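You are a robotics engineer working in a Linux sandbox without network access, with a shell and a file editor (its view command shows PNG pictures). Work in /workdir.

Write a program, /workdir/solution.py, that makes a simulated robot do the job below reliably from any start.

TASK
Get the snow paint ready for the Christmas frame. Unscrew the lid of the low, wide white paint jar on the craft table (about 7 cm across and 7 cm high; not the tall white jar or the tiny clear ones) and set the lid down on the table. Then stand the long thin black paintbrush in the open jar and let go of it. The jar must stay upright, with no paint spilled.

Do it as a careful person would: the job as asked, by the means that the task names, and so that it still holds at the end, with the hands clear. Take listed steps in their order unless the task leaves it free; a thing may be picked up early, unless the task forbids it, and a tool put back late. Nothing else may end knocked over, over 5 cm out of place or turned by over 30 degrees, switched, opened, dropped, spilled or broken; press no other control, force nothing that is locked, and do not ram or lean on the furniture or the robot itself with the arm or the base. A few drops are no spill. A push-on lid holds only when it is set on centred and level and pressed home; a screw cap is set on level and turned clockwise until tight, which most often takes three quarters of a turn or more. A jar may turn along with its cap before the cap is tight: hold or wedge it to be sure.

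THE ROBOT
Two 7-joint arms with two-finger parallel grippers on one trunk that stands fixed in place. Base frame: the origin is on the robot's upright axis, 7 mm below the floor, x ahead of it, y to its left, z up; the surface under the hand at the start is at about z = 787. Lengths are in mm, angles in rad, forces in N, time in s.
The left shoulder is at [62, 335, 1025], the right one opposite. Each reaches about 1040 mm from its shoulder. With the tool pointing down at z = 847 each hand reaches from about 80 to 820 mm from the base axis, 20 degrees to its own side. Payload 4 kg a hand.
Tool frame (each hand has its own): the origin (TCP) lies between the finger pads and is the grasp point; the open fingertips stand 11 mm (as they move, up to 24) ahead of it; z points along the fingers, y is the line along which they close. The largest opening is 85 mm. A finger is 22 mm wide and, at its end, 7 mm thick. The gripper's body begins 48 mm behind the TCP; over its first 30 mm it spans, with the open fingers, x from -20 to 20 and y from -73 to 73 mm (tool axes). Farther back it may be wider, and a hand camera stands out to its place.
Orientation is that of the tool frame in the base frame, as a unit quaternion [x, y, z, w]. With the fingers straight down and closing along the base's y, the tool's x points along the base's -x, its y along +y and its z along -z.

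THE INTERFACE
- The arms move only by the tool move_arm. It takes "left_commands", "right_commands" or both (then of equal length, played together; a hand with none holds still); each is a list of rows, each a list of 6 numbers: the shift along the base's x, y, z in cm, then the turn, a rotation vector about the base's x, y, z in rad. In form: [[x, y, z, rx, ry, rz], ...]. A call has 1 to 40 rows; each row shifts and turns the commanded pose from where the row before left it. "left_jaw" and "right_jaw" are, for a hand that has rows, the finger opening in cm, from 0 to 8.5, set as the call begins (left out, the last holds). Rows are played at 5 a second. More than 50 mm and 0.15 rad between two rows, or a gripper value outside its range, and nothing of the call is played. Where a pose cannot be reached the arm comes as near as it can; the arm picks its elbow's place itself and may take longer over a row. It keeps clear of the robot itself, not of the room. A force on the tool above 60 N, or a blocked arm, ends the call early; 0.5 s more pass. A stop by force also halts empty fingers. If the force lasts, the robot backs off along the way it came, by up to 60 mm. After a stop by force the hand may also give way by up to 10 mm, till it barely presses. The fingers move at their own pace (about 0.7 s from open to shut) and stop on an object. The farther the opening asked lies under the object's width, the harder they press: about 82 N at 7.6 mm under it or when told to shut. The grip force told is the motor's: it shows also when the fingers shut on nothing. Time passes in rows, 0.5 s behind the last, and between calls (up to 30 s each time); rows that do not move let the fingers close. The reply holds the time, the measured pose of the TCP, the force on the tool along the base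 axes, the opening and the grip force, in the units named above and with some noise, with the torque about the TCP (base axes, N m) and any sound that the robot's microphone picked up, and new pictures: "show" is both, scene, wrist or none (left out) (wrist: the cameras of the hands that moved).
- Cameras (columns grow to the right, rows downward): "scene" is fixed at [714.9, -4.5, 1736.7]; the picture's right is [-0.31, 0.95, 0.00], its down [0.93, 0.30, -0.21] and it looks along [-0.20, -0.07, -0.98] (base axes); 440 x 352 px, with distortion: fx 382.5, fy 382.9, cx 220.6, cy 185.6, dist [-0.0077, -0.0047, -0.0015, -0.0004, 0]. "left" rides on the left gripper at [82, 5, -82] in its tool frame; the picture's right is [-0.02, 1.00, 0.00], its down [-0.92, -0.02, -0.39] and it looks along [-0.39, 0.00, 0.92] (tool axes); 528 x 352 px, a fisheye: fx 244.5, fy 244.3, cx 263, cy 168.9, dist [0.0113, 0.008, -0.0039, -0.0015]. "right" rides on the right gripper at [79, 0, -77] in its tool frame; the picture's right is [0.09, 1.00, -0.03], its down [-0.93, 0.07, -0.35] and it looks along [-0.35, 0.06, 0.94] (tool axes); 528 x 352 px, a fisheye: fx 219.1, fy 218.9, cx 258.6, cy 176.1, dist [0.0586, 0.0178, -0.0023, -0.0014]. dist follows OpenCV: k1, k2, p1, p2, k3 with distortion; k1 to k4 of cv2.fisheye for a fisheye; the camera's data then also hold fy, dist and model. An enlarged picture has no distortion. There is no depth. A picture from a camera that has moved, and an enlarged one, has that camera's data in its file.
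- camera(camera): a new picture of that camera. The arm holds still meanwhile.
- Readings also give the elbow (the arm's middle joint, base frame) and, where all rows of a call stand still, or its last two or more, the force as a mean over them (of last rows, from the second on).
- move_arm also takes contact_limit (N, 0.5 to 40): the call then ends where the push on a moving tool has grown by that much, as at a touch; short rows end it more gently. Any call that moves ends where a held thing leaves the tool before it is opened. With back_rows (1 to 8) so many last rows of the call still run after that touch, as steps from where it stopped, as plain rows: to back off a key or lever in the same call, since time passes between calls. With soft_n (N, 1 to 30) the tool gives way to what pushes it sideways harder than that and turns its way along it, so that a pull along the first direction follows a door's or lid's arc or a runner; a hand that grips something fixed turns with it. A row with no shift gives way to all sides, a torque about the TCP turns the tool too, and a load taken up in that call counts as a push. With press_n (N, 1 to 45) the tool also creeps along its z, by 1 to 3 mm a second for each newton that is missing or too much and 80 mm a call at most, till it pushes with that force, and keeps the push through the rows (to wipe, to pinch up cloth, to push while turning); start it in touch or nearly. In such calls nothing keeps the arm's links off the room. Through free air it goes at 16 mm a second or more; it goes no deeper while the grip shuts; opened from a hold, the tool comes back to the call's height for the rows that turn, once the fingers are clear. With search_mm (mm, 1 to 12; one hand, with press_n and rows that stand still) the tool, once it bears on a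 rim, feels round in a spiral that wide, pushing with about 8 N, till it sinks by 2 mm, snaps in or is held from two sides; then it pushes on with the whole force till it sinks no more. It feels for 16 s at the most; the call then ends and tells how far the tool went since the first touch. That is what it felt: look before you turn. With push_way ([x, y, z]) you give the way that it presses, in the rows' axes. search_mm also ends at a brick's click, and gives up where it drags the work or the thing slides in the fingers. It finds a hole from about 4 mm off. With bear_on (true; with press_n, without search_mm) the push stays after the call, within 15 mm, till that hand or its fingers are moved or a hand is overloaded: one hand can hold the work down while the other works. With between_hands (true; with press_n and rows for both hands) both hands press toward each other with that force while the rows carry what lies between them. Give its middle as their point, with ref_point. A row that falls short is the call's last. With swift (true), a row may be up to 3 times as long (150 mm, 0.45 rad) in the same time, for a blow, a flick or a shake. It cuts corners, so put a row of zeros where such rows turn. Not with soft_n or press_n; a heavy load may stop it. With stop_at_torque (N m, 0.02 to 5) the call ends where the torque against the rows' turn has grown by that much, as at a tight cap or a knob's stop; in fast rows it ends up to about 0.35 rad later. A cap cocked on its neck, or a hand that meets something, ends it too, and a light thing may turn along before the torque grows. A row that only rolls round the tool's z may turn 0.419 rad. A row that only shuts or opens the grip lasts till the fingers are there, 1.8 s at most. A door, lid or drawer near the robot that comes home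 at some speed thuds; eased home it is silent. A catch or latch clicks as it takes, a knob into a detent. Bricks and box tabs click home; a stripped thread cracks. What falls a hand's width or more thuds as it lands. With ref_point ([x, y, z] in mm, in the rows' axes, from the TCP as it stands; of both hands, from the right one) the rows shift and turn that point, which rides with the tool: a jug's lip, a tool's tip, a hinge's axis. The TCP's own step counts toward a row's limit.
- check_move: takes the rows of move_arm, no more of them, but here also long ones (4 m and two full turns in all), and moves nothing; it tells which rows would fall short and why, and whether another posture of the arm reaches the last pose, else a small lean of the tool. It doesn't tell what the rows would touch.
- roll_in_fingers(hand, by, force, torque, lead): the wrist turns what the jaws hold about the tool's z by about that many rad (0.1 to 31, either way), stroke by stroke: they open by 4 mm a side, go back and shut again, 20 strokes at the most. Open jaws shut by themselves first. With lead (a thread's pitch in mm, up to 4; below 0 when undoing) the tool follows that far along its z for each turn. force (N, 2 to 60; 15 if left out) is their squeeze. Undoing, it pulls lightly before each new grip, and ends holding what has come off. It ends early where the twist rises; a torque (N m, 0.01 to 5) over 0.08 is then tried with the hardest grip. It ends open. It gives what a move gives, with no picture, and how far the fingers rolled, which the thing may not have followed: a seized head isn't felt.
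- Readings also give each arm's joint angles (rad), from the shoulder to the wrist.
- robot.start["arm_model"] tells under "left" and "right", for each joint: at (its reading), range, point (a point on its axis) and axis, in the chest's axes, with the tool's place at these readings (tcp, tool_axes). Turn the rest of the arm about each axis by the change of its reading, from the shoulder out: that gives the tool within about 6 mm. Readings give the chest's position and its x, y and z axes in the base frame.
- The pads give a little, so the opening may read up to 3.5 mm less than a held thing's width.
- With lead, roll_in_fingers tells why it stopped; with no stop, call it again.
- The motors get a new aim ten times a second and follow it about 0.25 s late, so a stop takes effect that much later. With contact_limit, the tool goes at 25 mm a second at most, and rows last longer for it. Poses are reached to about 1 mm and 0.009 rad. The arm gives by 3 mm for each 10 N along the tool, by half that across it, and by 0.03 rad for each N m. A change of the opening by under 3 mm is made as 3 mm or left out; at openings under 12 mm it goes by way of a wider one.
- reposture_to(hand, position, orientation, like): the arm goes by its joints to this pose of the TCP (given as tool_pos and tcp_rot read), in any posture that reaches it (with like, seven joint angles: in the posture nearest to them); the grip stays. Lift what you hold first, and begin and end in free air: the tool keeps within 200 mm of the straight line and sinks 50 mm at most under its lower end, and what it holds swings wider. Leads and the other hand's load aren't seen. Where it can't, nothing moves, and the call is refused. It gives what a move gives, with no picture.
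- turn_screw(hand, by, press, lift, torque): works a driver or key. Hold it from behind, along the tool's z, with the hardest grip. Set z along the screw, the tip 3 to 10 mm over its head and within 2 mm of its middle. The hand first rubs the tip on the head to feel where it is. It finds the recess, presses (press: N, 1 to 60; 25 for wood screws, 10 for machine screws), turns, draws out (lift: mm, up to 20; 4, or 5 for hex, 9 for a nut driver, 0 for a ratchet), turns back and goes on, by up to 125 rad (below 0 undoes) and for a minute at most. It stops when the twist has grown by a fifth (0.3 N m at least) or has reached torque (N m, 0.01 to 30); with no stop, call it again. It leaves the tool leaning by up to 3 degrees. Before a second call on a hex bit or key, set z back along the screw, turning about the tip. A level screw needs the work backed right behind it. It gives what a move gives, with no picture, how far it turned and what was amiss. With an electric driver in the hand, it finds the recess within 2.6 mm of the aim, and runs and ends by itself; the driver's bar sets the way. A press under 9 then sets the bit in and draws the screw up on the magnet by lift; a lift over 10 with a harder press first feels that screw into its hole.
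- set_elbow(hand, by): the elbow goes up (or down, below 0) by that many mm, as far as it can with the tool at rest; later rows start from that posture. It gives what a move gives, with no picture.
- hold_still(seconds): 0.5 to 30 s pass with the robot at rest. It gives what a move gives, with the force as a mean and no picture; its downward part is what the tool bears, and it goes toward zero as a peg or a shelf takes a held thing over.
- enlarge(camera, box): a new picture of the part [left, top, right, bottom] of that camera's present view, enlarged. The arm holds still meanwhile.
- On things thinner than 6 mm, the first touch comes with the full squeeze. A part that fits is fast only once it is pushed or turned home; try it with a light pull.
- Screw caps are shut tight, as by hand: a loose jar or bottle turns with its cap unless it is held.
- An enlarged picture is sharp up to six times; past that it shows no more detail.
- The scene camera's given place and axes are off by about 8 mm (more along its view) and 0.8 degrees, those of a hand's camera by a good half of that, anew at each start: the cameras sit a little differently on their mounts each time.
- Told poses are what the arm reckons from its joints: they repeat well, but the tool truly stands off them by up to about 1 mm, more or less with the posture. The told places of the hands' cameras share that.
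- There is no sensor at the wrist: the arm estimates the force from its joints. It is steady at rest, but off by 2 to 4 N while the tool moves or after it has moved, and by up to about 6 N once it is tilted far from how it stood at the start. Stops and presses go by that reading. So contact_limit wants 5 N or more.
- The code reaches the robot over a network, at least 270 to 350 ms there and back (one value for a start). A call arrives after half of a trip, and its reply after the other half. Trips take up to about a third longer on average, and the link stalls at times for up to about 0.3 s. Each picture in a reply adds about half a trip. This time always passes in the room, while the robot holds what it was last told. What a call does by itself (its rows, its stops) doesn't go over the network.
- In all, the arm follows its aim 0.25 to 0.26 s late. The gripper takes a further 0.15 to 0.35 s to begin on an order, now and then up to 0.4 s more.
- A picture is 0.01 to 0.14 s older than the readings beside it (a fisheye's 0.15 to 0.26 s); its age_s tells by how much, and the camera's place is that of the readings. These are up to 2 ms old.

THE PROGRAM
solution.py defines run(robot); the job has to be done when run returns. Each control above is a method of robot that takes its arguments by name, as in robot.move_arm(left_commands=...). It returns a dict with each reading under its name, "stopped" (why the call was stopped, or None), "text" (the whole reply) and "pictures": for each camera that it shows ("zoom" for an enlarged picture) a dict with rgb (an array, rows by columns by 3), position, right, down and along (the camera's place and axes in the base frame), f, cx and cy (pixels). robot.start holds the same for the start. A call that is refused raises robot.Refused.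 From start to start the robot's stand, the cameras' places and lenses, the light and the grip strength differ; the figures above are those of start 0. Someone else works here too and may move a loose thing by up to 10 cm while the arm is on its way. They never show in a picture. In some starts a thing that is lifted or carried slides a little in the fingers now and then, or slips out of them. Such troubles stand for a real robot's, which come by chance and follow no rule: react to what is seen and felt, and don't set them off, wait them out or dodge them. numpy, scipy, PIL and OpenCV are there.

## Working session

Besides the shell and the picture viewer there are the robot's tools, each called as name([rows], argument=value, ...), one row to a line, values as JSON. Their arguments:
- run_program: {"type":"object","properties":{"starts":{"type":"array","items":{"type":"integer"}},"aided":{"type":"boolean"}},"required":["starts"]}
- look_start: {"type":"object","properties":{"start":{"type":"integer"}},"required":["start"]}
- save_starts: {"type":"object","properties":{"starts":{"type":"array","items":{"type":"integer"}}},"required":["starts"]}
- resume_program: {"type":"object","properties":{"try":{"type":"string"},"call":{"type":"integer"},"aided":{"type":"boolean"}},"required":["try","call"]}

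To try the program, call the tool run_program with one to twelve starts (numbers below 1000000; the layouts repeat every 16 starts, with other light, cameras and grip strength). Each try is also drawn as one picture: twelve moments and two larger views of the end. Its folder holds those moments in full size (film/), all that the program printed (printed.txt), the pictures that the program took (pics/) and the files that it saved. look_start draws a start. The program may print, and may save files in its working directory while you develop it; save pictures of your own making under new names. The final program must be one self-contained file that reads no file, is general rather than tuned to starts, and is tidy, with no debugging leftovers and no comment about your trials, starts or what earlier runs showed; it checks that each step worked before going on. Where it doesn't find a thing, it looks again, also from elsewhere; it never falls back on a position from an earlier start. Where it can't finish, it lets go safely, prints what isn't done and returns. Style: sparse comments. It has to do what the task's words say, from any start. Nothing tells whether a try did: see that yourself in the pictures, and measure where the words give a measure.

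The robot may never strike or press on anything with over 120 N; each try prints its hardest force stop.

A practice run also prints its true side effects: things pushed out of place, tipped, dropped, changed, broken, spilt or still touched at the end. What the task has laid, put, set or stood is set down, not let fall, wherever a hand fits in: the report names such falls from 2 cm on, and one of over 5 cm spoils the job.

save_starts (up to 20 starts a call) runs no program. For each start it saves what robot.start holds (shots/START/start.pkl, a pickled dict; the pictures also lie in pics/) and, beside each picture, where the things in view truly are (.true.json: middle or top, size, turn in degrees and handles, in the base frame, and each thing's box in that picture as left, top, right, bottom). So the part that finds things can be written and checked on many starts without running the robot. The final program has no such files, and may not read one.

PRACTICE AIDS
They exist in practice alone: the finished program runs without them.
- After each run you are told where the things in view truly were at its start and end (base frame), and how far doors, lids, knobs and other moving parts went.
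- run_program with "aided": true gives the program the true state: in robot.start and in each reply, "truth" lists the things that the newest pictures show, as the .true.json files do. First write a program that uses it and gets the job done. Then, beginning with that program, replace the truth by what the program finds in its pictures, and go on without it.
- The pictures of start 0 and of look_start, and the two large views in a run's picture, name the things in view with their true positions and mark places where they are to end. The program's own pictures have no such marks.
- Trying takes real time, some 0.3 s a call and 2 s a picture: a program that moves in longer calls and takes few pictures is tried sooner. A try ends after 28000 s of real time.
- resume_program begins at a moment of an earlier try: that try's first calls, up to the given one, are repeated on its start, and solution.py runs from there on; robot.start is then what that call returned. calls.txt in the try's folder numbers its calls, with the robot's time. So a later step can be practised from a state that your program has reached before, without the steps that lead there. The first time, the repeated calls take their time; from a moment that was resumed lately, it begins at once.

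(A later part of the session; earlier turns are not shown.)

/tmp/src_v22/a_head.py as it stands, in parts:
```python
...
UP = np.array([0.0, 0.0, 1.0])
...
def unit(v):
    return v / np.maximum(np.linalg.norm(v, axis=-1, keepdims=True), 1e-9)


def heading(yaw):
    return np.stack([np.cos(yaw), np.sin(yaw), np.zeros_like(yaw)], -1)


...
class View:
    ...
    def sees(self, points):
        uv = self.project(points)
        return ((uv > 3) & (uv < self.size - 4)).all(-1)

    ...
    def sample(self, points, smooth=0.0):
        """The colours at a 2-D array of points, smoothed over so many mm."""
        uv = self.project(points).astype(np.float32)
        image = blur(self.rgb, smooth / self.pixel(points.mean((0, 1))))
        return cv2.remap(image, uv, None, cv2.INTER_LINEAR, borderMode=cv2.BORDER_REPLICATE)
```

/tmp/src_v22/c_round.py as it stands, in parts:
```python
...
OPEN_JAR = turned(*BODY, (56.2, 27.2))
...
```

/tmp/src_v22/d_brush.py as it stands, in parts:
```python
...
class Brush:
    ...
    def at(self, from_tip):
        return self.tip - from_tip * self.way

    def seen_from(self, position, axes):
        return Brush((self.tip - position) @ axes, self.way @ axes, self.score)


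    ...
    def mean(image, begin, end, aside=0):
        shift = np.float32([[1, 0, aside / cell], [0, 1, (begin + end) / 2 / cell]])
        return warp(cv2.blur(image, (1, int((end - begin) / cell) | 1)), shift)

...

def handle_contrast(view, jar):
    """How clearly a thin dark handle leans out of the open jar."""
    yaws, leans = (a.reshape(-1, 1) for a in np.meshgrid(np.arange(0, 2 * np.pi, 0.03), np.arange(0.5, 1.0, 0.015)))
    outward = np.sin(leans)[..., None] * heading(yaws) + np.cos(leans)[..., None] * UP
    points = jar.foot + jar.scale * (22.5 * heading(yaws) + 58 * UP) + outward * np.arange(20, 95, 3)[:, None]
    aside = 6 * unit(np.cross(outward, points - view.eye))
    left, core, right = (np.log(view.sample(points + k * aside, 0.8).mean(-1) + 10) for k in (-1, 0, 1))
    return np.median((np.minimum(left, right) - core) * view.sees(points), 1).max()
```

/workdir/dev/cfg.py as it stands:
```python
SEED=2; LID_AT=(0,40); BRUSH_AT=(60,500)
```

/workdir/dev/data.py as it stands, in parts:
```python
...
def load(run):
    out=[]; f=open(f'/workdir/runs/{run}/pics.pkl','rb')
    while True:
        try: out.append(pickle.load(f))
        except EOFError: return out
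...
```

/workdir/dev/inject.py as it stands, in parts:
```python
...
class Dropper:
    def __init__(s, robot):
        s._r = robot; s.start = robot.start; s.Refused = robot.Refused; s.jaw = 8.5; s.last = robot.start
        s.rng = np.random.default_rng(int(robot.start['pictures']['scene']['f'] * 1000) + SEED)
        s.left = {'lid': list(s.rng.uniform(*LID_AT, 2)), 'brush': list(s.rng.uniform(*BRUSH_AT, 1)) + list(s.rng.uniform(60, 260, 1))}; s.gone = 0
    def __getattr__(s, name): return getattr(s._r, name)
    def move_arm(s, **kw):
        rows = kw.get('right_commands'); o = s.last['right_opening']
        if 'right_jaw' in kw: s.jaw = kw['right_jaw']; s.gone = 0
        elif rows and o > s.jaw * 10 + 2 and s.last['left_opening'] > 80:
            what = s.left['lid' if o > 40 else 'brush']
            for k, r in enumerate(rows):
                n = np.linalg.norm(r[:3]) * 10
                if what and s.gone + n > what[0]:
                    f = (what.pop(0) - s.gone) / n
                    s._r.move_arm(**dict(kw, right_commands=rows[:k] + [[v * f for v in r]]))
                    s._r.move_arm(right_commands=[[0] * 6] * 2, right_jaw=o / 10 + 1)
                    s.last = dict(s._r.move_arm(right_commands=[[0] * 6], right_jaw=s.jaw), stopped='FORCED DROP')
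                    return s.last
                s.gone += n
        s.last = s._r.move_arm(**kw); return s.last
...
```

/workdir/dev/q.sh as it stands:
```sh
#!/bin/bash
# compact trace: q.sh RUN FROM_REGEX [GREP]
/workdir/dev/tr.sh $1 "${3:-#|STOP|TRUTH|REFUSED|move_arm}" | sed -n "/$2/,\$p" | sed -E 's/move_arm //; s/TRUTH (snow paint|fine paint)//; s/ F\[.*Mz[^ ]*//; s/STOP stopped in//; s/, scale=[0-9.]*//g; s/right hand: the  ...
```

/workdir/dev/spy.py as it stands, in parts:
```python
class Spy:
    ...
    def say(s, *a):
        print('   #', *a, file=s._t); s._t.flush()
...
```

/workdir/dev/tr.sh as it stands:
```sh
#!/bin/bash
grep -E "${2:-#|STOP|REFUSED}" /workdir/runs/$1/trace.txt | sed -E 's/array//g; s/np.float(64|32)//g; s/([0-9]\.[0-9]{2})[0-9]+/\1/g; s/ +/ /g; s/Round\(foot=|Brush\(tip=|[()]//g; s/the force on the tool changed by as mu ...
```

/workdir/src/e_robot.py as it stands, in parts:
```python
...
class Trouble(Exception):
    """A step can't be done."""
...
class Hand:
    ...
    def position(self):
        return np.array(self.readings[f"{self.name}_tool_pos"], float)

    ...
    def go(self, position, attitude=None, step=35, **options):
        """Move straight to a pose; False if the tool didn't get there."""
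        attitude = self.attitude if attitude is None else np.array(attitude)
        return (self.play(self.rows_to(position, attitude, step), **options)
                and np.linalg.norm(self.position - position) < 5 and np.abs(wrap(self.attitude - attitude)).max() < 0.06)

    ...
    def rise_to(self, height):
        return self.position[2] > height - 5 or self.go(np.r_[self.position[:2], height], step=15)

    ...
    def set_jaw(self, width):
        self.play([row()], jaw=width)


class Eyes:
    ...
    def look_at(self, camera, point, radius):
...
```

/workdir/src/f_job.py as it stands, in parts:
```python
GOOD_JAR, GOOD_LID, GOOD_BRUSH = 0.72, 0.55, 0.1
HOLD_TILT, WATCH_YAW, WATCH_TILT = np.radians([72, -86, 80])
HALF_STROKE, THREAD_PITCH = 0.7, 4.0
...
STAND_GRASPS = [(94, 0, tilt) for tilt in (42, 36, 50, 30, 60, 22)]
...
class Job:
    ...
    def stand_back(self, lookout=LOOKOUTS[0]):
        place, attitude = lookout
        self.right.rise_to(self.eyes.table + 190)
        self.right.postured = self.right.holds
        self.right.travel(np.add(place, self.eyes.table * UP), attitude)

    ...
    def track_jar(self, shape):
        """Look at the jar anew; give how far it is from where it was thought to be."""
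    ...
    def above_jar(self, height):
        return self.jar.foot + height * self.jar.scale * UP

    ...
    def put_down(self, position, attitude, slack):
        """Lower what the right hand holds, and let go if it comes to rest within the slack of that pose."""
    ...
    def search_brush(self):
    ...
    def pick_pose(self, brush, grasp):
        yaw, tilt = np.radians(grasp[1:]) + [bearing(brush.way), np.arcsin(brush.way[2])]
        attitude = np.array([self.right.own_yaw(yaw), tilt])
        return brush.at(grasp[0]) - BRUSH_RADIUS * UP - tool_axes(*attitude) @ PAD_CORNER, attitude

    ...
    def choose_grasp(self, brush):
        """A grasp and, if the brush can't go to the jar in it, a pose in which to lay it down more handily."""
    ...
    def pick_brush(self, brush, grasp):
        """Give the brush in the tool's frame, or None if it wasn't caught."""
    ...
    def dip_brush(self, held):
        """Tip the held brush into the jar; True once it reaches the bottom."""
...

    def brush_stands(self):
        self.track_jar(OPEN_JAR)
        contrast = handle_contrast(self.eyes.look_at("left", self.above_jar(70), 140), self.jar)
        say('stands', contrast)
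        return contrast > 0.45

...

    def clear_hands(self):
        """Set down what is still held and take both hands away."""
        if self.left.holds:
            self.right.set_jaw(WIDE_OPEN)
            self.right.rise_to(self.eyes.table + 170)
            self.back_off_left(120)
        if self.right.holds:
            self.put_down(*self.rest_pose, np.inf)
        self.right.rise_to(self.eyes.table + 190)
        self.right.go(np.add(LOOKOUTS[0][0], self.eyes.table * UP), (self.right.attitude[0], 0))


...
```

run_program(starts=[3,5,7,8,10,12], aided=true)

```text
start 3: the program ran to its end; ended at 280 s after 173 calls; force stops 0; side effects: none; picture: runs/031_start3/film.png
truly, at the start (base frame, mm): snow paint jar middle [601.0, -104.0, 813.0], turned -113.0 degrees; fine paintbrush middle [795.0, 68.0, 788.0], turned 17.0 degrees; snow paint jar lid middle [601.0, -104.0, 843.0], turned -113.0 degrees; soft dusting brush middle [592.0, -293.0, 790.0], turned -49.0 degrees; flat paintbrush middle [679.0, -264.0, 789.0], turned -81.0 degrees; small sorting dish middle [764.0, -190.0, 798.0], turned -111.0 degrees; sponge middle [775.0, -370.0, 801.0]; paste spatula middle [815.0, 9.0, 792.0], turned -152.0 degrees; clear wrapper middle [734.0, 95.0, 790.0], its own corners [[700.0, 102.0, 785.0], [706.0, 77.0, 785.0], [767.0, 95.0, 785.0], [764.0, 110.0, 785.0]], 72% lying open
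truly, at the end (base frame, mm): snow paint jar middle [601.0, -104.0, 813.0], turned -113.0 degrees; fine paintbrush middle [555.0, -91.0, 859.0], turned -20.0 degrees; fox card middle [699.0, 423.0, 785.0], turned -41.0 degrees; clear wrapper middle [734.0, 95.0, 790.0], its own corners [[700.0, 102.0, 785.0], [706.0, 77.0, 785.0], [767.0, 95.0, 785.0], [764.0, 110.0, 785.0]], 72% lying open; snow paint jar lid middle [483.0, -171.0, 793.0], turned -27.0 degrees; frosted paper sprig middle [782.0, 421.0, 785.0], turned 40.0 degrees; paper deer cutout middle [803.0, 400.0, 786.0], turned 18.0 degrees; soft dusting brush middle [592.0, -293.0, 790.0], turned -49.0 degrees; Christmas frame middle [868.0, 233.0, 799.0], turned -92.0 degrees; paper hat cutout middle [761.0, 500.0, 786.0], turned 96.0 degrees; paper baubles cutout middle [810.0, 475.0, 786.0], turned -136.0 degrees; flat paintbrush middle [679.0, -264.0, 789.0], turned -81.0 degrees; paste spatula middle [815.0, 9.0, 792.0], turned -152.0 degrees; paper poinsettia middle [801.0, 514.0, 785.0], turned 57.0 degrees; foam tape roll middle [792.0, 579.0, 789.0], turned -95.0 degrees; sponge middle [775.0, -370.0, 801.0]
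Done: the lid lies on the table and the brush stands in the jar.

start 5: the program ran to its end; ended at 450 s after 283 calls; force stops 0; side effects: none; picture: runs/031_start5/film.png
truly, at the start (base frame, mm): snow paint jar middle [577.0, -66.0, 806.0], turned -89.0 degrees; fine paintbrush middle [774.0, 149.0, 781.0], turned 24.0 degrees; snow paint jar lid middle [577.0, -66.0, 836.0], turned -89.0 degrees; soft dusting brush middle [616.0, -233.0, 783.0], turned -75.0 degrees; flat paintbrush middle [683.0, -212.0, 782.0], turned -88.0 degrees; clear wrapper middle [710.0, 169.0, 783.0], its own corners [[676.0, 172.0, 778.0], [684.0, 148.0, 778.0], [742.0, 172.0, 778.0], [738.0, 187.0, 778.0]], 72% lying open
truly, at the end (base frame, mm): snow paint jar middle [577.0, -66.0, 806.0], turned -88.0 degrees; fine paintbrush middle [545.0, -58.0, 849.0], turned -15.0 degrees; clear wrapper middle [710.0, 169.0, 783.0], its own corners [[676.0, 172.0, 778.0], [684.0, 148.0, 778.0], [742.0, 172.0, 778.0], [738.0, 187.0, 778.0]], 72% lying open; fox card middle [680.0, 496.0, 778.0], turned 172.0 degrees; snow paint jar lid middle [422.0, -196.0, 786.0], turned 5.0 degrees; frosted paper sprig middle [721.0, 498.0, 778.0], turned 46.0 degrees; paper deer cutout middle [745.0, 480.0, 779.0], turned 24.0 degrees; Christmas frame middle [828.0, 321.0, 792.0], turned -85.0 degrees; soft dusting brush middle [620.0, -232.0, 783.0], turned -76.0 degrees; paper hat cutout middle [692.0, 575.0, 779.0], turned 102.0 degrees; paste spatula middle [800.0, 92.0, 785.0], turned -146.0 degrees; paper baubles cutout middle [743.0, 555.0, 779.0], turned -130.0 degrees; plywood sledge shape middle [727.0, 590.0, 780.0], turned 71.0 degrees; flat paintbrush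 middle [683.0, -212.0, 782.0], turned -88.0 degrees; paper poinsettia middle [730.0, 593.0, 778.0], turned 64.0 degrees; foam tape roll middle [713.0, 657.0, 783.0], turned -89.0 degrees
Done: the lid lies on the table and the brush stands in the jar.

start 7: the program ran to its end; ended at 335 s after 201 calls; force stops 0; side effects: none; picture: runs/031_start7/film.png
truly, at the start (base frame, mm): snow paint jar middle [574.0, -53.0, 815.0], turned -81.0 degrees; fine paintbrush middle [762.0, 177.0, 790.0], turned 25.0 degrees; snow paint jar lid middle [574.0, -53.0, 845.0], turned -81.0 degrees; soft dusting brush middle [644.0, -252.0, 792.0], turned -89.0 degrees; flat paintbrush middle [675.0, -146.0, 792.0], turned -74.0 degrees; clear wrapper middle [698.0, 196.0, 792.0], its own corners [[664.0, 199.0, 787.0], [672.0, 175.0, 787.0], [730.0, 200.0, 787.0], [726.0, 215.0, 788.0]], 72% lying open; paste spatula middle [790.0, 122.0, 794.0], turned -144.0 degrees; small sorting dish middle [762.0, -24.0, 800.0], turned -129.0 degrees
truly, at the end (base frame, mm): snow paint jar middle [573.0, -53.0, 815.0], turned -82.0 degrees; fine paintbrush middle [541.0, -46.0, 859.0], turned -13.0 degrees; clear wrapper middle [698.0, 196.0, 792.0], its own corners [[664.0, 199.0, 787.0], [672.0, 175.0, 787.0], [730.0, 200.0, 787.0], [726.0, 215.0, 788.0]], 72% lying open; Christmas frame middle [812.0, 351.0, 801.0], turned -84.0 degrees; paper deer cutout middle [725.0, 508.0, 788.0], turned 26.0 degrees; fox card middle [673.0, 548.0, 788.0], turned -35.0 degrees; frosted paper sprig middle [702.0, 525.0, 787.0], turned 48.0 degrees; snow paint jar lid middle [546.0, -193.0, 795.0], turned 15.0 degrees; paste spatula middle [790.0, 122.0,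 794.0], turned -144.0 degrees; paper leaf middle [755.0, 527.0, 788.0], turned -127.0 degrees; soft dusting brush middle [644.0, -252.0, 792.0], turned -89.0 degrees; paper hat cutout middle [670.0, 601.0, 788.0], turned 104.0 degrees; paper baubles cutout middle [722.0, 583.0, 788.0], turned -128.0 degrees; plywood sledge shape middle [705.0, 617.0, 790.0], turned 72.0 degrees; paper poinsettia middle [708.0, 620.0, 787.0], turned 65.0 degrees; flat paintbrush middle [675.0, -146.0, 792.0], turned -74.0 degrees
Done: the lid lies on the table and the brush stands in the jar.

start 8: the program ran to its end; ended at 317 s after 192 calls; force stops 0; side effects: none; picture: runs/031_start8/film.png
truly, at the start (base frame, mm): snow paint jar middle [640.0, -113.0, 814.0], turned -80.0 degrees; fine paintbrush middle [824.0, 65.0, 788.0], turned 22.0 degrees; snow paint jar lid middle [640.0, -113.0, 843.0], turned -80.0 degrees; soft dusting brush middle [650.0, -295.0, 791.0], turned -101.0 degrees; flat paintbrush middle [742.0, -248.0, 790.0], turned -75.0 degrees
truly, at the end (base frame, mm): snow paint jar middle [640.0, -114.0, 814.0], turned -79.0 degrees; fine paintbrush middle [609.0, -103.0, 857.0], turned -23.0 degrees; clear wrapper middle [761.0, 87.0, 790.0], its own corners [[727.0, 92.0, 785.0], [734.0, 67.0, 785.0], [794.0, 90.0, 785.0], [790.0, 104.0, 786.0]], 72% lying open; Christmas frame middle [884.0, 236.0, 800.0], turned -87.0 degrees; snow paint jar lid middle [530.0, -157.0, 793.0], turned -78.0 degrees; soft dusting brush middle [650.0, -295.0, 791.0], turned -101.0 degrees; paste spatula middle [849.0, 8.0, 792.0], turned -147.0 degrees; flat paintbrush middle [742.0, -248.0, 790.0], turned -75.0 degrees; small sorting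 dish middle [803.0, -110.0, 798.0], turned -134.0 degrees; black star charm middle [1035.0, 264.0, 787.0], turned 97.0 degrees; snow flake jar middle [1044.0, 189.0, 805.0], turned -91.0 degrees
Done: the lid lies on the table and the brush stands in the jar.

start 10: the program ran to its end; ended at 318 s after 192 calls; force stops 0; side effects: none; picture: runs/031_start10/film.png
truly, at the start (base frame, mm): snow paint jar middle [660.0, -124.0, 799.0], turned -94.0 degrees; fine paintbrush middle [852.0, 82.0, 773.0], turned 18.0 degrees; snow paint jar lid middle [660.0, -124.0, 829.0], turned -94.0 degrees; soft dusting brush middle [676.0, -314.0, 776.0], turned -71.0 degrees; sponge middle [776.0, -378.0, 786.0]; flat paintbrush middle [771.0, -211.0, 775.0], turned -144.0 degrees
truly, at the end (base frame, mm): snow paint jar middle [660.0, -125.0, 799.0], turned -95.0 degrees; fine paintbrush middle [629.0, -114.0, 842.0], turned -23.0 degrees; clear wrapper middle [790.0, 108.0, 776.0], its own corners [[756.0, 115.0, 770.0], [762.0, 90.0, 770.0], [823.0, 108.0, 770.0], [820.0, 123.0, 771.0]], 72% lying open; snow paint jar lid middle [587.0, -270.0, 778.0], turned -17.0 degrees; paper deer cutout middle [855.0, 414.0, 771.0], turned 19.0 degrees; frosted paper sprig middle [834.0, 434.0, 770.0], turned 41.0 degrees; Christmas frame middle [922.0, 248.0, 785.0], turned -91.0 degrees; fox card middle [802.0, 475.0, 771.0], turned -24.0 degrees; paste spatula middle [872.0, 23.0, 777.0], turned -151.0 degrees; soft dusting brush middle [676.0, -314.0, 776.0], turned -71.0 degrees; paper hat cutout middle [812.0, 514.0, 771.0], turned 97.0 degrees; paper leaf middle [885.0, 456.0, 771.0], turned -40.0 degrees; paper leaf sprig middle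 [917.0, 420.0, 771.0], turned -73.0 degrees; paper baubles cutout middle [861.0, 489.0, 772.0], turned -135.0 degrees; plywood sledge shape middle [848.0, 525.0, 773.0], turned 65.0 degrees; snow flake jar lid middle [937.0, 431.0, 777.0], turned -153.0 degrees
Done: the lid lies on the table and the brush stands in the jar.

start 12: the program ran to its end; ended at 342 s after 219 calls; force stops 0; side effects: none; picture: runs/031_start12/film.png
truly, at the start (base frame, mm): snow paint jar middle [613.0, -146.0, 800.0], turned -111.0 degrees; fine paintbrush middle [803.0, 17.0, 775.0], turned 18.0 degrees; snow paint jar lid middle [613.0, -146.0, 830.0], turned -111.0 degrees; clear wrapper middle [741.0, 43.0, 777.0], its own corners [[707.0, 50.0, 772.0], [713.0, 25.0, 772.0], [774.0, 44.0, 772.0], [771.0, 58.0, 772.0]], 72% lying open; paste spatula middle [823.0, -42.0, 779.0], turned -151.0 degrees
truly, at the end (base frame, mm): snow paint jar middle [612.0, -147.0, 800.0], turned -111.0 degrees; fine paintbrush middle [582.0, -135.0, 844.0], turned -23.0 degrees; fox card middle [717.0, 381.0, 773.0], turned -7.0 degrees; clear wrapper middle [741.0, 43.0, 777.0], its own corners [[707.0, 50.0, 772.0], [713.0, 25.0, 772.0], [774.0, 44.0, 772.0], [771.0, 58.0, 772.0]], 72% lying open; snow paint jar lid middle [478.0, -202.0, 780.0], turned -62.0 degrees; frosted paper sprig middle [785.0, 370.0, 772.0], turned 41.0 degrees; paper deer cutout middle [807.0, 350.0, 773.0], turned 19.0 degrees; Christmas frame middle [873.0, 183.0, 786.0], turned -91.0 degrees; paper hat cutout middle [763.0, 449.0, 773.0], turned 97.0 degrees; paper leaf middle [838.0, 365.0, 773.0], turned -134.0 degrees; paper leaf middle [836.0, 392.0, 773.0], turned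 -40.0 degrees; paper baubles cutout middle [812.0, 424.0, 773.0], turned -135.0 degrees; paper leaf sprig middle [868.0, 355.0, 772.0], turned -73.0 degrees; plywood sledge shape middle [800.0, 460.0, 774.0], turned 65.0 degrees; paper poinsettia middle [803.0, 463.0, 772.0], turned 58.0 degrees; paper snowball cutout middle [832.0, 435.0, 772.0], turned 7.0 degrees
Done: the lid lies on the table and the brush stands in the jar.
```

```bash
cd /workdir && dev/q.sh 031_start3 'held' | tail -16; python3 - <<'E'
import pickle,numpy as np,cv2
f=open('/workdir/runs/031_start3/pics.pkl','rb'); L=[]
while True:
    try: L.append(pickle.load(f))
    except EOFError: break
a=np.asarray(L[-1]['pic']['rgb']).astype(np.uint8)
f=open('/workdir/runs/031_start8/pics.pkl','rb'); L=[]
while True:
    try: L.append(pickle.load(f))
    except EOFError: break
b=np.asarray(L[-1]['pic']['rgb']).astype(np.uint8)
cv2.imwrite('/workdir/v/end3.png',np.hstack([cv2.resize(a,(500,500)),cv2.resize(b,(500,500))])[...,::-1])
E
```

```text
 # held [ 599.1 , -104.47, 854.19], way=[ 0.94, -0.34, 0.01], score=0.32 [56.11, 0. , 85.67], way=[ 0.75, -0. , 0.67], s
153 t=269.7 R [558.6,-90.8,914.9] o0.0 q[0.7,0.8,0.6,1.2,-0.5,1.3,-0.5] STOP FORCED DROP
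 brush [555.0, -91.0, 859.0] -20.0 81 [809.0, 909.0]
 # still [ 599.99, -105.24, 783.45], score=0.85 [-24.46 8.19 33.41]
158 t=273.8 R [558.5,-90.3,973.3] o0.0 q[0.7,0.7,0.6,1.1,-0.4,1.5,-0.5]
 # jar [ 599.95, -105.08, 783.44], score=0.87
 # stands 0.85
165 t=279.7 R [448.8,-300.5,1042.6] o0.0 q[0.6,0.2,0.7,1.7,-0.2,1.3,-0.2]
```

View /workdir/v/end3.png

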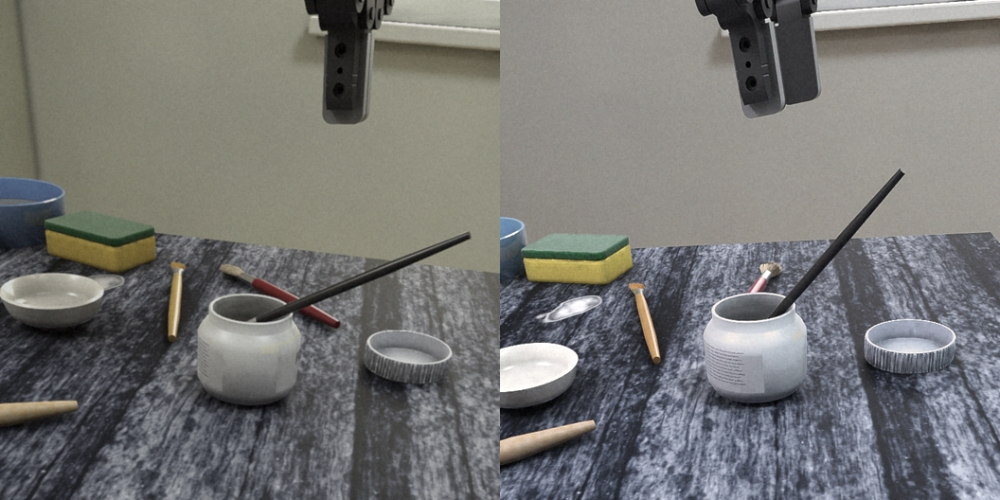

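```bash
cd /workdir && cp -r src /tmp/src_v31 && python3 - <<'E'
p='src/d_brush.py'; s=open(p).read()
s=s[:s.index("def handle_contrast")]+'''def leaning_brush(views, jar):
    """The brush whose thin dark handle leans out over the open jar's rim."""
    yaws, leans = (a.reshape(-1, 1) for a in np.meshgrid(np.arange(0, 2 * np.pi, 0.03), np.arange(0.5, 1.4, 0.015)))
    outward = np.sin(leans)[..., None] * heading(yaws) + np.cos(leans)[..., None] * UP
    rim = jar.foot + jar.scale * (22.5 * heading(yaws) + 58.5 * UP)
    points = rim + outward * np.arange(20, 95, 3)[:, None]
    contrasts = []
    for view in views:
        aside = 6 * unit(np.cross(outward, points - view.eye))
        left, core, right = (np.log(view.sample(points + k * aside, 0.8).mean(-1) + 10) for k in (-1, 0, 1))
        contrasts.append(np.median((np.minimum(left, right) - core) * view.sees(points), 1))
    score = np.sqrt(np.prod(np.maximum(contrasts, 0.05), 0))
    best = score.argmax()
    say('lean', np.degrees([yaws[best, 0], leans[best, 0]]), np.array(contrasts)[:, best], np.max(contrasts, 1))
    return Brush(rim[best, 0] - 65 * outward[best, 0], -outward[best, 0], score[best])
'''
open(p,'w').write(s)
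p='src/f_job.py'; s=open(p).read()
old=s[s.index("    def brush_stands(self):"):s.index("    def clear_hands")]
new='''    def brush_in_jar(self):
        self.right.rise_to(self.eyes.table + 190)
        self.track_jar(OPEN_JAR)
        brush = leaning_brush([self.eyes.look_at(hand, self.above_jar(70), 140) for hand in ("left", "right")], self.jar)
        say('stands', brush)
        return brush if brush.score > 0.3 else None

    def draw_brush(self, brush):
        """Like pick_brush, for a brush that hangs aslant in the jar."""
        hand, (_, attitude) = self.right, self.pick_pose(brush, STAND_GRASPS[0])
        hand.go(brush.at(115) + 90 * UP, attitude, jaw=45)
        hand.go(brush.at(115) + 8 * UP, attitude, 10, contact_limit=6)
        hand.set_jaw(0)
        if not hand.holds:
            return None
        held = brush.seen_from(hand.position, hand.axes)
        hand.go(hand.position - 30 * brush.way + 4 * UP, step=5)
        hand.rise_to(hand.position[2] + 40)
        return held

    def stand_brush(self):
        hand, in_jar = self.right, None
        for _ in range(12):
            if in_jar:
                held, handier = self.draw_brush(in_jar), None
            else:
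                brush = self.search_brush()
                grasp, handier = self.choose_grasp(brush)
                say('grasp', grasp, handier)
                held = self.pick_brush(brush, grasp)
            if not held:
                hand.set_jaw(hand.opening + 20)
            elif handier:
                self.put_down(*handier, 40)
            elif self.dip_brush(held):
                hand.set_jaw(14)
                hand.set_jaw(45)
            elif hand.holds:
                self.put_down(*self.rest_pose, 40)
            if hand.holds:
                raise Trouble("the brush can't be laid down")
            in_jar = self.brush_in_jar()
            if not in_jar:
                self.stand_back()
            elif np.arccos(-in_jar.way[2]) < MOST_LEAN:
                return
        raise Trouble("the brush doesn't stay in the fingers or in the jar")

'''
s=s.replace(old,new)
s=s.replace("HOLD_TILT, WATCH_YAW, WATCH_TILT = np.radians([72, -86, 80])","HOLD_TILT, WATCH_YAW, WATCH_TILT, MOST_LEAN = np.radians([72, -86, 80, 46])")
open(p,'w').write(s)
p='dev/inject.py'; s=open(p).read()
s=s.replace("""        elif rows and o > s.jaw * 10 + 2 and s.last['left_opening'] > 80:""","""        elif DIP_ONLY and rows and max(np.linalg.norm(r[:3]) for r in rows) > 0.51: pass
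        elif rows and o > s.jaw * 10 + 2 and s.last['left_opening'] > 80:""")
s=s.replace("list(s.rng.uniform(60, 260, 1))","list(s.rng.uniform(*BRUSH2_AT, 1))")
open(p,'w').write(s)
E
echo 'SEED=2; LID_AT=(900,940); BRUSH_AT=(35,105); BRUSH2_AT=(900,999); DIP_ONLY=True' > dev/cfg.py && python3 dev/build.py dev dev/cfg.py dev/inject.py
```

```text
1031 lines
```

run_program(starts=[2,3,4,6,9,11], aided=true)

```text
start 2: the program ran to its end; ended at 286 s after 135 calls; force stops 0; side effects: none; picture: runs/032_start2/film.png
truly, at the start (base frame, mm): snow paint jar middle [545.0, -193.0, 803.0], turned -97.0 degrees; fine paintbrush middle [755.0, -8.0, 778.0], turned 17.0 degrees; snow paint jar lid middle [545.0, -193.0, 833.0], turned -97.0 degrees; soft dusting brush middle [543.0, -357.0, 780.0], turned -73.0 degrees; flat paintbrush middle [630.0, -348.0, 779.0], turned -88.0 degrees; clear wrapper middle [693.0, 19.0, 780.0], its own corners [[660.0, 27.0, 775.0], [665.0, 2.0, 775.0], [726.0, 19.0, 775.0], [723.0, 34.0, 775.0]], 72% lying open; small sorting dish middle [754.0, -293.0, 787.0], turned -36.0 degrees; sponge middle [729.0, -427.0, 791.0]; fox card middle [681.0, 330.0, 775.0], turned 117.0 degrees
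truly, at the end (base frame, mm): snow paint jar middle [545.0, -193.0, 803.0], turned -97.0 degrees; fine paintbrush middle [507.0, -177.0, 849.0], turned -26.0 degrees; fox card middle [681.0, 330.0, 775.0], turned 117.0 degrees; snow paint jar lid middle [435.0, -242.0, 783.0], turned -56.0 degrees; clear wrapper middle [693.0, 19.0, 780.0], its own corners [[660.0, 27.0, 775.0], [665.0, 2.0, 775.0], [726.0, 19.0, 775.0], [723.0, 34.0, 775.0]], 72% lying open; soft dusting brush middle [543.0, -357.0, 780.0], turned -73.0 degrees; frosted paper sprig middle [742.0, 345.0, 775.0], turned 40.0 degrees; paper deer cutout middle [763.0, 325.0, 776.0], turned 18.0 degrees; flat paintbrush middle [630.0, -348.0, 779.0], turned -88.0 degrees; Christmas frame middle [828.0, 157.0, 789.0], turned -92.0 degrees; paper hat cutout middle [721.0, 425.0, 776.0], turned 96.0 degrees; paste spatula middle [774.0, -67.0, 782.0], turned -152.0 degrees; paper leaf middle [794.0, 366.0, 775.0], turned -41.0 degrees; paper baubles cutout middle [770.0, 399.0, 776.0], turned -136.0 degrees; paper leaf sprig middle [825.0, 329.0, 775.0], turned -74.0 degrees; plywood sledge shape middle [758.0, 436.0, 777.0], turned 64.0 degrees
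Not done: stand the brush in the jar (the brush is not to be seen).

start 3: the program ran to its end; ended at 220 s after 127 calls; force stops 0; side effects: none; picture: runs/032_start3/film.png
truly, at the start (base frame, mm): snow paint jar middle [601.0, -104.0, 813.0], turned -113.0 degrees; fine paintbrush middle [795.0, 68.0, 788.0], turned 17.0 degrees; snow paint jar lid middle [601.0, -104.0, 843.0], turned -113.0 degrees; soft dusting brush middle [592.0, -293.0, 790.0], turned -49.0 degrees; flat paintbrush middle [679.0, -264.0, 789.0], turned -81.0 degrees; small sorting dish middle [764.0, -190.0, 798.0], turned -111.0 degrees; sponge middle [775.0, -370.0, 801.0]; paste spatula middle [815.0, 9.0, 792.0], turned -152.0 degrees; clear wrapper middle [734.0, 95.0, 790.0], its own corners [[700.0, 102.0, 785.0], [706.0, 77.0, 785.0], [767.0, 95.0, 785.0], [764.0, 110.0, 785.0]], 72% lying open
truly, at the end (base frame, mm): snow paint jar middle [601.0, -104.0, 813.0], turned -113.0 degrees; fine paintbrush middle [570.0, -94.0, 856.0], turned -20.0 degrees; fox card middle [699.0, 423.0, 785.0], turned -41.0 degrees; clear wrapper middle [734.0, 95.0, 790.0], its own corners [[700.0, 102.0, 785.0], [706.0, 77.0, 785.0], [767.0, 95.0, 785.0], [764.0, 110.0, 785.0]], 72% lying open; snow paint jar lid middle [495.0, -158.0, 793.0], turned -71.0 degrees; frosted paper sprig middle [782.0, 421.0, 785.0], turned 40.0 degrees; paper deer cutout middle [803.0, 400.0, 786.0], turned 18.0 degrees; soft dusting brush middle [592.0, -293.0, 790.0], turned -49.0 degrees; Christmas frame middle [868.0, 233.0, 799.0], turned -92.0 degrees; paper hat cutout middle [761.0, 500.0, 786.0], turned 96.0 degrees; paper baubles cutout middle [810.0, 475.0, 786.0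], turned -136.0 degrees; flat paintbrush middle [679.0, -264.0, 789.0], turned -81.0 degrees; paste spatula middle [815.0, 9.0, 792.0], turned -152.0 degrees; paper poinsettia middle [801.0, 514.0, 785.0], turned 57.0 degrees; foam tape roll middle [792.0, 579.0, 789.0], turned -95.0 degrees; sponge middle [775.0, -370.0, 801.0]
Done: the lid lies on the table and the brush stands in the jar.

start 4: the program ran to its end; ended at 220 s after 127 calls; force stops 0; side effects: none; picture: runs/032_start4/film.png
truly, at the start (base frame, mm): snow paint jar middle [613.0, -130.0, 817.0], turned -94.0 degrees; fine paintbrush middle [803.0, 41.0, 792.0], turned 22.0 degrees; snow paint jar lid middle [613.0, -130.0, 847.0], turned -94.0 degrees; soft dusting brush middle [622.0, -334.0, 794.0], turned -51.0 degrees; flat paintbrush middle [667.0, -277.0, 793.0], turned -54.0 degrees; clear wrapper middle [740.0, 63.0, 794.0], its own corners [[706.0, 68.0, 789.0], [713.0, 43.0, 789.0], [773.0, 66.0, 789.0], [769.0, 80.0, 789.0]], 72% lying open
truly, at the end (base frame, mm): snow paint jar middle [612.0, -132.0, 817.0], turned -96.0 degrees; fine paintbrush middle [581.0, -121.0, 860.0], turned -22.0 degrees; fox card middle [718.0, 353.0, 789.0], turned -100.0 degrees; paper leaf middle [785.0, 355.0, 789.0], turned 100.0 degrees; clear wrapper middle [740.0, 63.0, 794.0], its own corners [[706.0, 68.0, 789.0], [713.0, 43.0, 789.0], [773.0, 66.0, 789.0], [769.0, 80.0, 789.0]], 72% lying open; frosted paper sprig middle [761.0, 392.0, 789.0], turned 45.0 degrees; paper deer cutout middle [784.0, 373.0, 790.0], turned 23.0 degrees; snow paint jar lid middle [553.0, -361.0, 797.0], turned -55.0 degrees; Christmas frame middle [862.0, 212.0, 803.0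], turned -87.0 degrees; paper hat cutout middle [734.0, 470.0, 790.0], turned 101.0 degrees; soft dusting brush middle [622.0, -334.0, 794.0], turned -51.0 degrees; paper baubles cutout middle [785.0, 448.0, 790.0], turned -131.0 degrees; flat paintbrush middle [667.0, -277.0, 793.0], turned -54.0 degrees; paste spatula middle [828.0, -16.0, 796.0], turned -147.0 degrees; foam tape roll middle [758.0, 551.0, 793.0], turned -91.0 degrees; black star charm middle [1014.0, 241.0, 791.0], turned 97.0 degrees
Done: the lid lies on the table and the brush stands in the jar.

start 6: the program ran to its end; ended at 364 s after 238 calls; force stops 0; side effects: none; picture: runs/032_start6/film.png
truly, at the start (base frame, mm): snow paint jar middle [582.0, -87.0, 808.0], turned -102.0 degrees; fine paintbrush middle [750.0, 157.0, 783.0], turned 29.0 degrees; snow paint jar lid middle [582.0, -87.0, 838.0], turned -102.0 degrees; soft dusting brush middle [678.0, -261.0, 785.0], turned -71.0 degrees; flat paintbrush middle [694.0, -165.0, 784.0], turned -71.0 degrees; clear wrapper middle [685.0, 172.0, 785.0], its own corners [[651.0, 172.0, 780.0], [661.0, 149.0, 780.0], [717.0, 178.0, 780.0], [711.0, 192.0, 780.0]], 72% lying open; sponge middle [820.0, -274.0, 796.0]
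truly, at the end (base frame, mm): snow paint jar middle [583.0, -88.0, 808.0], turned -102.0 degrees; fine paintbrush middle [552.0, -80.0, 851.0], turned -18.0 degrees; clear wrapper middle [685.0, 172.0, 785.0], its own corners [[651.0, 172.0, 780.0], [661.0, 149.0, 780.0], [717.0, 178.0, 780.0], [711.0, 192.0, 780.0]], 72% lying open; Christmas frame middle [789.0, 334.0, 794.0], turned -80.0 degrees; paper deer cutout middle [692.0, 485.0, 781.0], turned 29.0 degrees; snow paint jar lid middle [556.0, -247.0, 788.0], turned -63.0 degrees; frosted paper sprig middle [667.0, 501.0, 780.0], turned 51.0 degrees; fox card middle [612.0, 528.0, 780.0], turned -79.0 degrees; paste spatula middle [781.0, 104.0, 787.0], turned -141.0 degrees; paper leaf middle [721.0, 506.0, 780.0], turned -123.0 degrees; paper leaf sprig middle [752.0, 502.0, 780.0], turned -62.0 degrees; paper leaf middle [714.0, 532.0, 780.0], turned -29.0 degrees; paper hat cutout middle [631.0, 575.0, 781.0], turned 107.0 degrees; paper baubles cutout middle [684.0, 560.0, 781.0], turned -125.0 degrees; snow flake jar lid middle [769.0, 516.0, 786.0], turned -142.0 degrees; soft dusting brush middle [678.0, -261.0, 785.0], turned -71.0 degrees
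Not done: stand the brush in the jar (the jar is no longer to be seen).

start 9: the program ran to its end; ended at 243 s after 164 calls; force stops 0; side effects: none; picture: runs/032_start9/film.png
truly, at the start (base frame, mm): snow paint jar middle [640.0, -107.0, 800.0], turned -77.0 degrees; fine paintbrush middle [793.0, 138.0, 775.0], turned 29.0 degrees; snow paint jar lid middle [640.0, -107.0, 830.0], turned -77.0 degrees; soft dusting brush middle [715.0, -279.0, 777.0], turned -77.0 degrees; flat paintbrush middle [752.0, -227.0, 776.0], turned -75.0 degrees; clear wrapper middle [727.0, 153.0, 777.0], its own corners [[693.0, 153.0, 772.0], [703.0, 130.0, 772.0], [759.0, 159.0, 772.0], [754.0, 173.0, 772.0]], 72% lying open
truly, at the end (base frame, mm): snow paint jar middle [641.0, -104.0, 800.0], turned -77.0 degrees; fine paintbrush middle [793.0, 138.0, 775.0], turned 29.0 degrees; snow paint jar lid middle [637.0, -111.0, 830.0], turned 54.0 degrees; clear wrapper middle [727.0, 153.0, 777.0], its own corners [[693.0, 153.0, 772.0], [703.0, 130.0, 772.0], [759.0, 159.0, 772.0], [754.0, 173.0, 772.0]], 72% lying open; paste spatula middle [823.0, 84.0, 779.0], turned -141.0 degrees; small sorting dish middle [848.0, -75.0, 785.0], turned -113.0 degrees; flat paintbrush middle [752.0, -227.0, 776.0], turned -75.0 degrees; soft dusting brush middle [715.0, -279.0, 777.0], turned -77.0 degrees; Christmas frame middle [832.0, 315.0, 786.0], turned -80.0 degrees; fox card middle [643.0, 421.0, 772.0], turned -78.0 degrees; craft glue tube middle [967.0, 76.0, 781.0], turned 96.0 degrees
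Not done: unscrew the lid, set the lid down, stand the brush in the jar (the jar is no longer to be seen).

start 11: the program ran to its end; ended at 518 s after 374 calls; force stops 0; side effects: none; picture: runs/032_start11/film.png
truly, at the start (base frame, mm): snow paint jar middle [585.0, -64.0, 809.0], turned -90.0 degrees; fine paintbrush middle [752.0, 160.0, 784.0], turned 26.0 degrees; snow paint jar lid middle [585.0, -64.0, 839.0], turned -90.0 degrees; soft dusting brush middle [611.0, -225.0, 786.0], turned -55.0 degrees; flat paintbrush middle [665.0, -216.0, 785.0], turned -58.0 degrees; clear wrapper middle [688.0, 178.0, 786.0], its own corners [[654.0, 181.0, 781.0], [662.0, 157.0, 781.0], [720.0, 183.0, 781.0], [715.0, 197.0, 781.0]], 72% lying open
truly, at the end (base frame, mm): snow paint jar middle [585.0, -64.0, 809.0], turned -90.0 degrees; fine paintbrush middle [720.0, -69.0, 784.0], turned 29.0 degrees; clear wrapper middle [688.0, 178.0, 786.0], its own corners [[654.0, 181.0, 781.0], [662.0, 157.0, 781.0], [720.0, 183.0, 781.0], [715.0, 197.0, 781.0]], 72% lying open; fox card middle [633.0, 476.0, 782.0], turned -69.0 degrees; Christmas frame middle [800.0, 335.0, 795.0], turned -83.0 degrees; paper deer cutout middle [712.0, 491.0, 782.0], turned 26.0 degrees; frosted paper sprig middle [688.0, 508.0, 781.0], turned 48.0 degrees; paper leaf middle [741.0, 510.0, 782.0], turned -126.0 degrees; snow paint jar lid middle [477.0, -120.0, 789.0], turned -49.0 degrees; paste spatula middle [780.0, 105.0, 788.0], turned -144.0 degrees; soft dusting brush middle [611.0, -225.0, 786.0], turned -55.0 degrees; paper leaf middle [736.0, 536.0, 782.0], turned -32.0 degrees; paper leaf sprig middle [772.0, 504.0, 781.0], turned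 -65.0 degrees; paper hat cutout middle [656.0, 583.0, 782.0], turned 104.0 degrees; paper baubles cutout middle [708.0, 565.0, 782.0], turned -128.0 degrees; snow flake jar lid middle [790.0, 518.0, 787.0], turned -145.0 degrees
Not done: stand the brush in the jar (the brush doesn't stay in the fingers or in the jar).
```

```bash
cd /workdir && for s in 2 3 4 6; do echo == $s; dev/tr.sh 032_start$s 'FORCED|LOST|left the tool|# lean|# stands|# held' | sed -E 's/ F\[.*STOP//' | cut -c1-110 | head -12; done; dev/q.sh 032_start6 'lean' '#|STOP' | tail -22
```

```text
== 2
 # held [ 544.25, -191.41, 845.51], way=[ 0.89, -0.45, 0.01], score=0.37 [57.98, 0. , 84.24], way=[0.75, 0. , 
84 move_arm t=172.3 R [510.0,-177.1,904.8] FORCED DROP
 # lean [152.98 52.71] [0.97 0.07] [0.98 0.19]
 # stands [ 570.21, -207.41, 794.23], way=[ 0.71, -0.36, -0.61], score=0.26
== 3
 # held [ 598.81, -104.3 , 854.22], way=[ 0.94, -0.34, 0.01], score=0.30 [57. , 0. , 85.1], way=[0.75, 0. , 0.
84 move_arm t=172.5 R [565.7,-92.4,910.8] FORCED DROP
 # lean [158.14 53.57] [1.01 0.29] [1.06 0.33]
 # stands [ 627.86, -116.17, 803.42], way=[ 0.75, -0.3 , -0.59], score=0.54
 # held [ 602.32, -105.75, 855.98], way=[ 0.94, -0.34, 0. ], score=0.15 [86.56, 0.14, 86.81], way=[0.74, 0. , 
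 # lean [158.14 42.4 ] [1.22 0.26] [1.25 0.35]
 # stands [ 619.98, -113.04, 793.92], way=[ 0.63, -0.25, -0.74], score=0.55
== 4
 # held [ 610.51, -130.51, 857.86], way=[ 0.92, -0.38, 0.01], score=0.26 [57.42, -0. , 85.6 ], way=[ 0.74, -0.
84 move_arm t=173.5 R [582.5,-120.2,908.0] FORCED DROP
 # lean [163.29 53.57] [0.94 0.21] [1.08 0.35]
 # stands [ 639.66, -140.81, 808.04], way=[ 0.77, -0.23, -0.59], score=0.44
 # held [ 617.09, -133.99, 861.08], way=[ 0.93, -0.37, 0.02], score=0.10 [89.65, -0.48, 87.58], way=[ 0.76, -0
 # lean [158.14 41.54] [1.09 0.25] [1.24 0.34]
 # stands [ 630.35, -140.56, 798. ], way=[ 0.62, -0.25, -0.75], score=0.52
== 6
 # held [579.61, -86.07, 849.44], way=[ 0.95, -0.3 , 0.01], score=0.25 [55.82, 0. , 84.2 ], way=[0.75, 0. , 0.
86 move_arm t=180.9 R [521.7,-69.0,898.9] FORCED DROP
 # lean [97.98 70.76] [0.29 0.25] [0.43 0.4 ]
 # stands [ 588.37, -127.39, 819.17], way=[ 0.13, -0.94, -0.33], score=0.27
 # held [579.43, -85.33, 859.22], way=[ 0.95, -0.3 , 0.06], score=0.19 [71.09, -0. , 72.89], way=[ 0.78, -0. ,
 # brush scene [550.13, -97.6 , 781.4 ], way=[ 0.9 , -0.43, 0. ], score=0.20 [549.91, -96.96, 781.4 ], way=[ 0.9 , -0.45
 # slope [ 561.11, -102.54, 835.75], way=[ 0.85, -0.42, 0.3 ], score=0.39
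 # grasp 94, 0, 42 None
 # over brush [568.42, -92.87, 836.46], way=[ 0.89, -0.35, 0.3 ], score=0.52
 # over brush [568.79, -91.94, 836.46], way=[ 0.89, -0.35, 0.3 ], score=0.42
 # jar [582.75, -89.48, 779.14], score=0.56
 # search [582.89, -88.99, 781.07], score=0.87 [582.89, -88.99, 781.07], score=0.87
 # held [579.43, -85.33, 859.22], way=[ 0.95, -0.3 , 0.06], score=0.19 [71.09, -0. , 72.89], way=[ 0.78, -0. , 0.62], sc
 # still [582.64, -89.17, 779.58], score=0.68 [ 0.72 -0.23 -0.12]
 # jar [582.82, -89.12, 779.18], score=0.66
 # search [392.09, 3.26, 780.16], score=0.32 [392.77, 2.42, 779.78], score=0.24
 # search [ 569.99, -228.73, 775.61], score=0.31 [ 570.69, -229.13, 775.77], score=0.30
 # search [580.3 , -48.95, 776.42], score=0.24 [579.29, -49.69, 775.58], score=0.22
 # search [ 554.81, -248.47, 771.14], score=0.71 [ 554.91, -249.47, 769.4 ], score=0.47
 # search [ 556.75, -246.82, 777.4 ], score=0.57 [ 554.39, -249.46, 773.51], score=0.35
 # search [733.35, 29.49, 784.12], score=0.34 [732.82, 29.63, 783.16], score=0.29
 # search [ 557.55, -243.69, 773.49], score=0.38 [ 558.19, -244.9 , 773.27], score=0.07
 # search [776.27, -43.4 , 783.73], score=0.38 [777.15, -43.68, 783.32], score=0.17
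 # search [732.1 , 29.48, 785.66], score=0.35 [732.21, 29.68, 785. ], score=0.25
 # search [ 558.77, -245.59, 781.58], score=0.37 [ 554.93, -249.49, 777.29], score=0.33
 # search [732.02, 27.04, 784.59], score=0.34 [732.27, 29.57, 784.13], score=0.26
 # search [ 739.5 , -209.25, 776.48], score=0.32 [ 738.73, -208.55, 775.9 ], score=0.24
```

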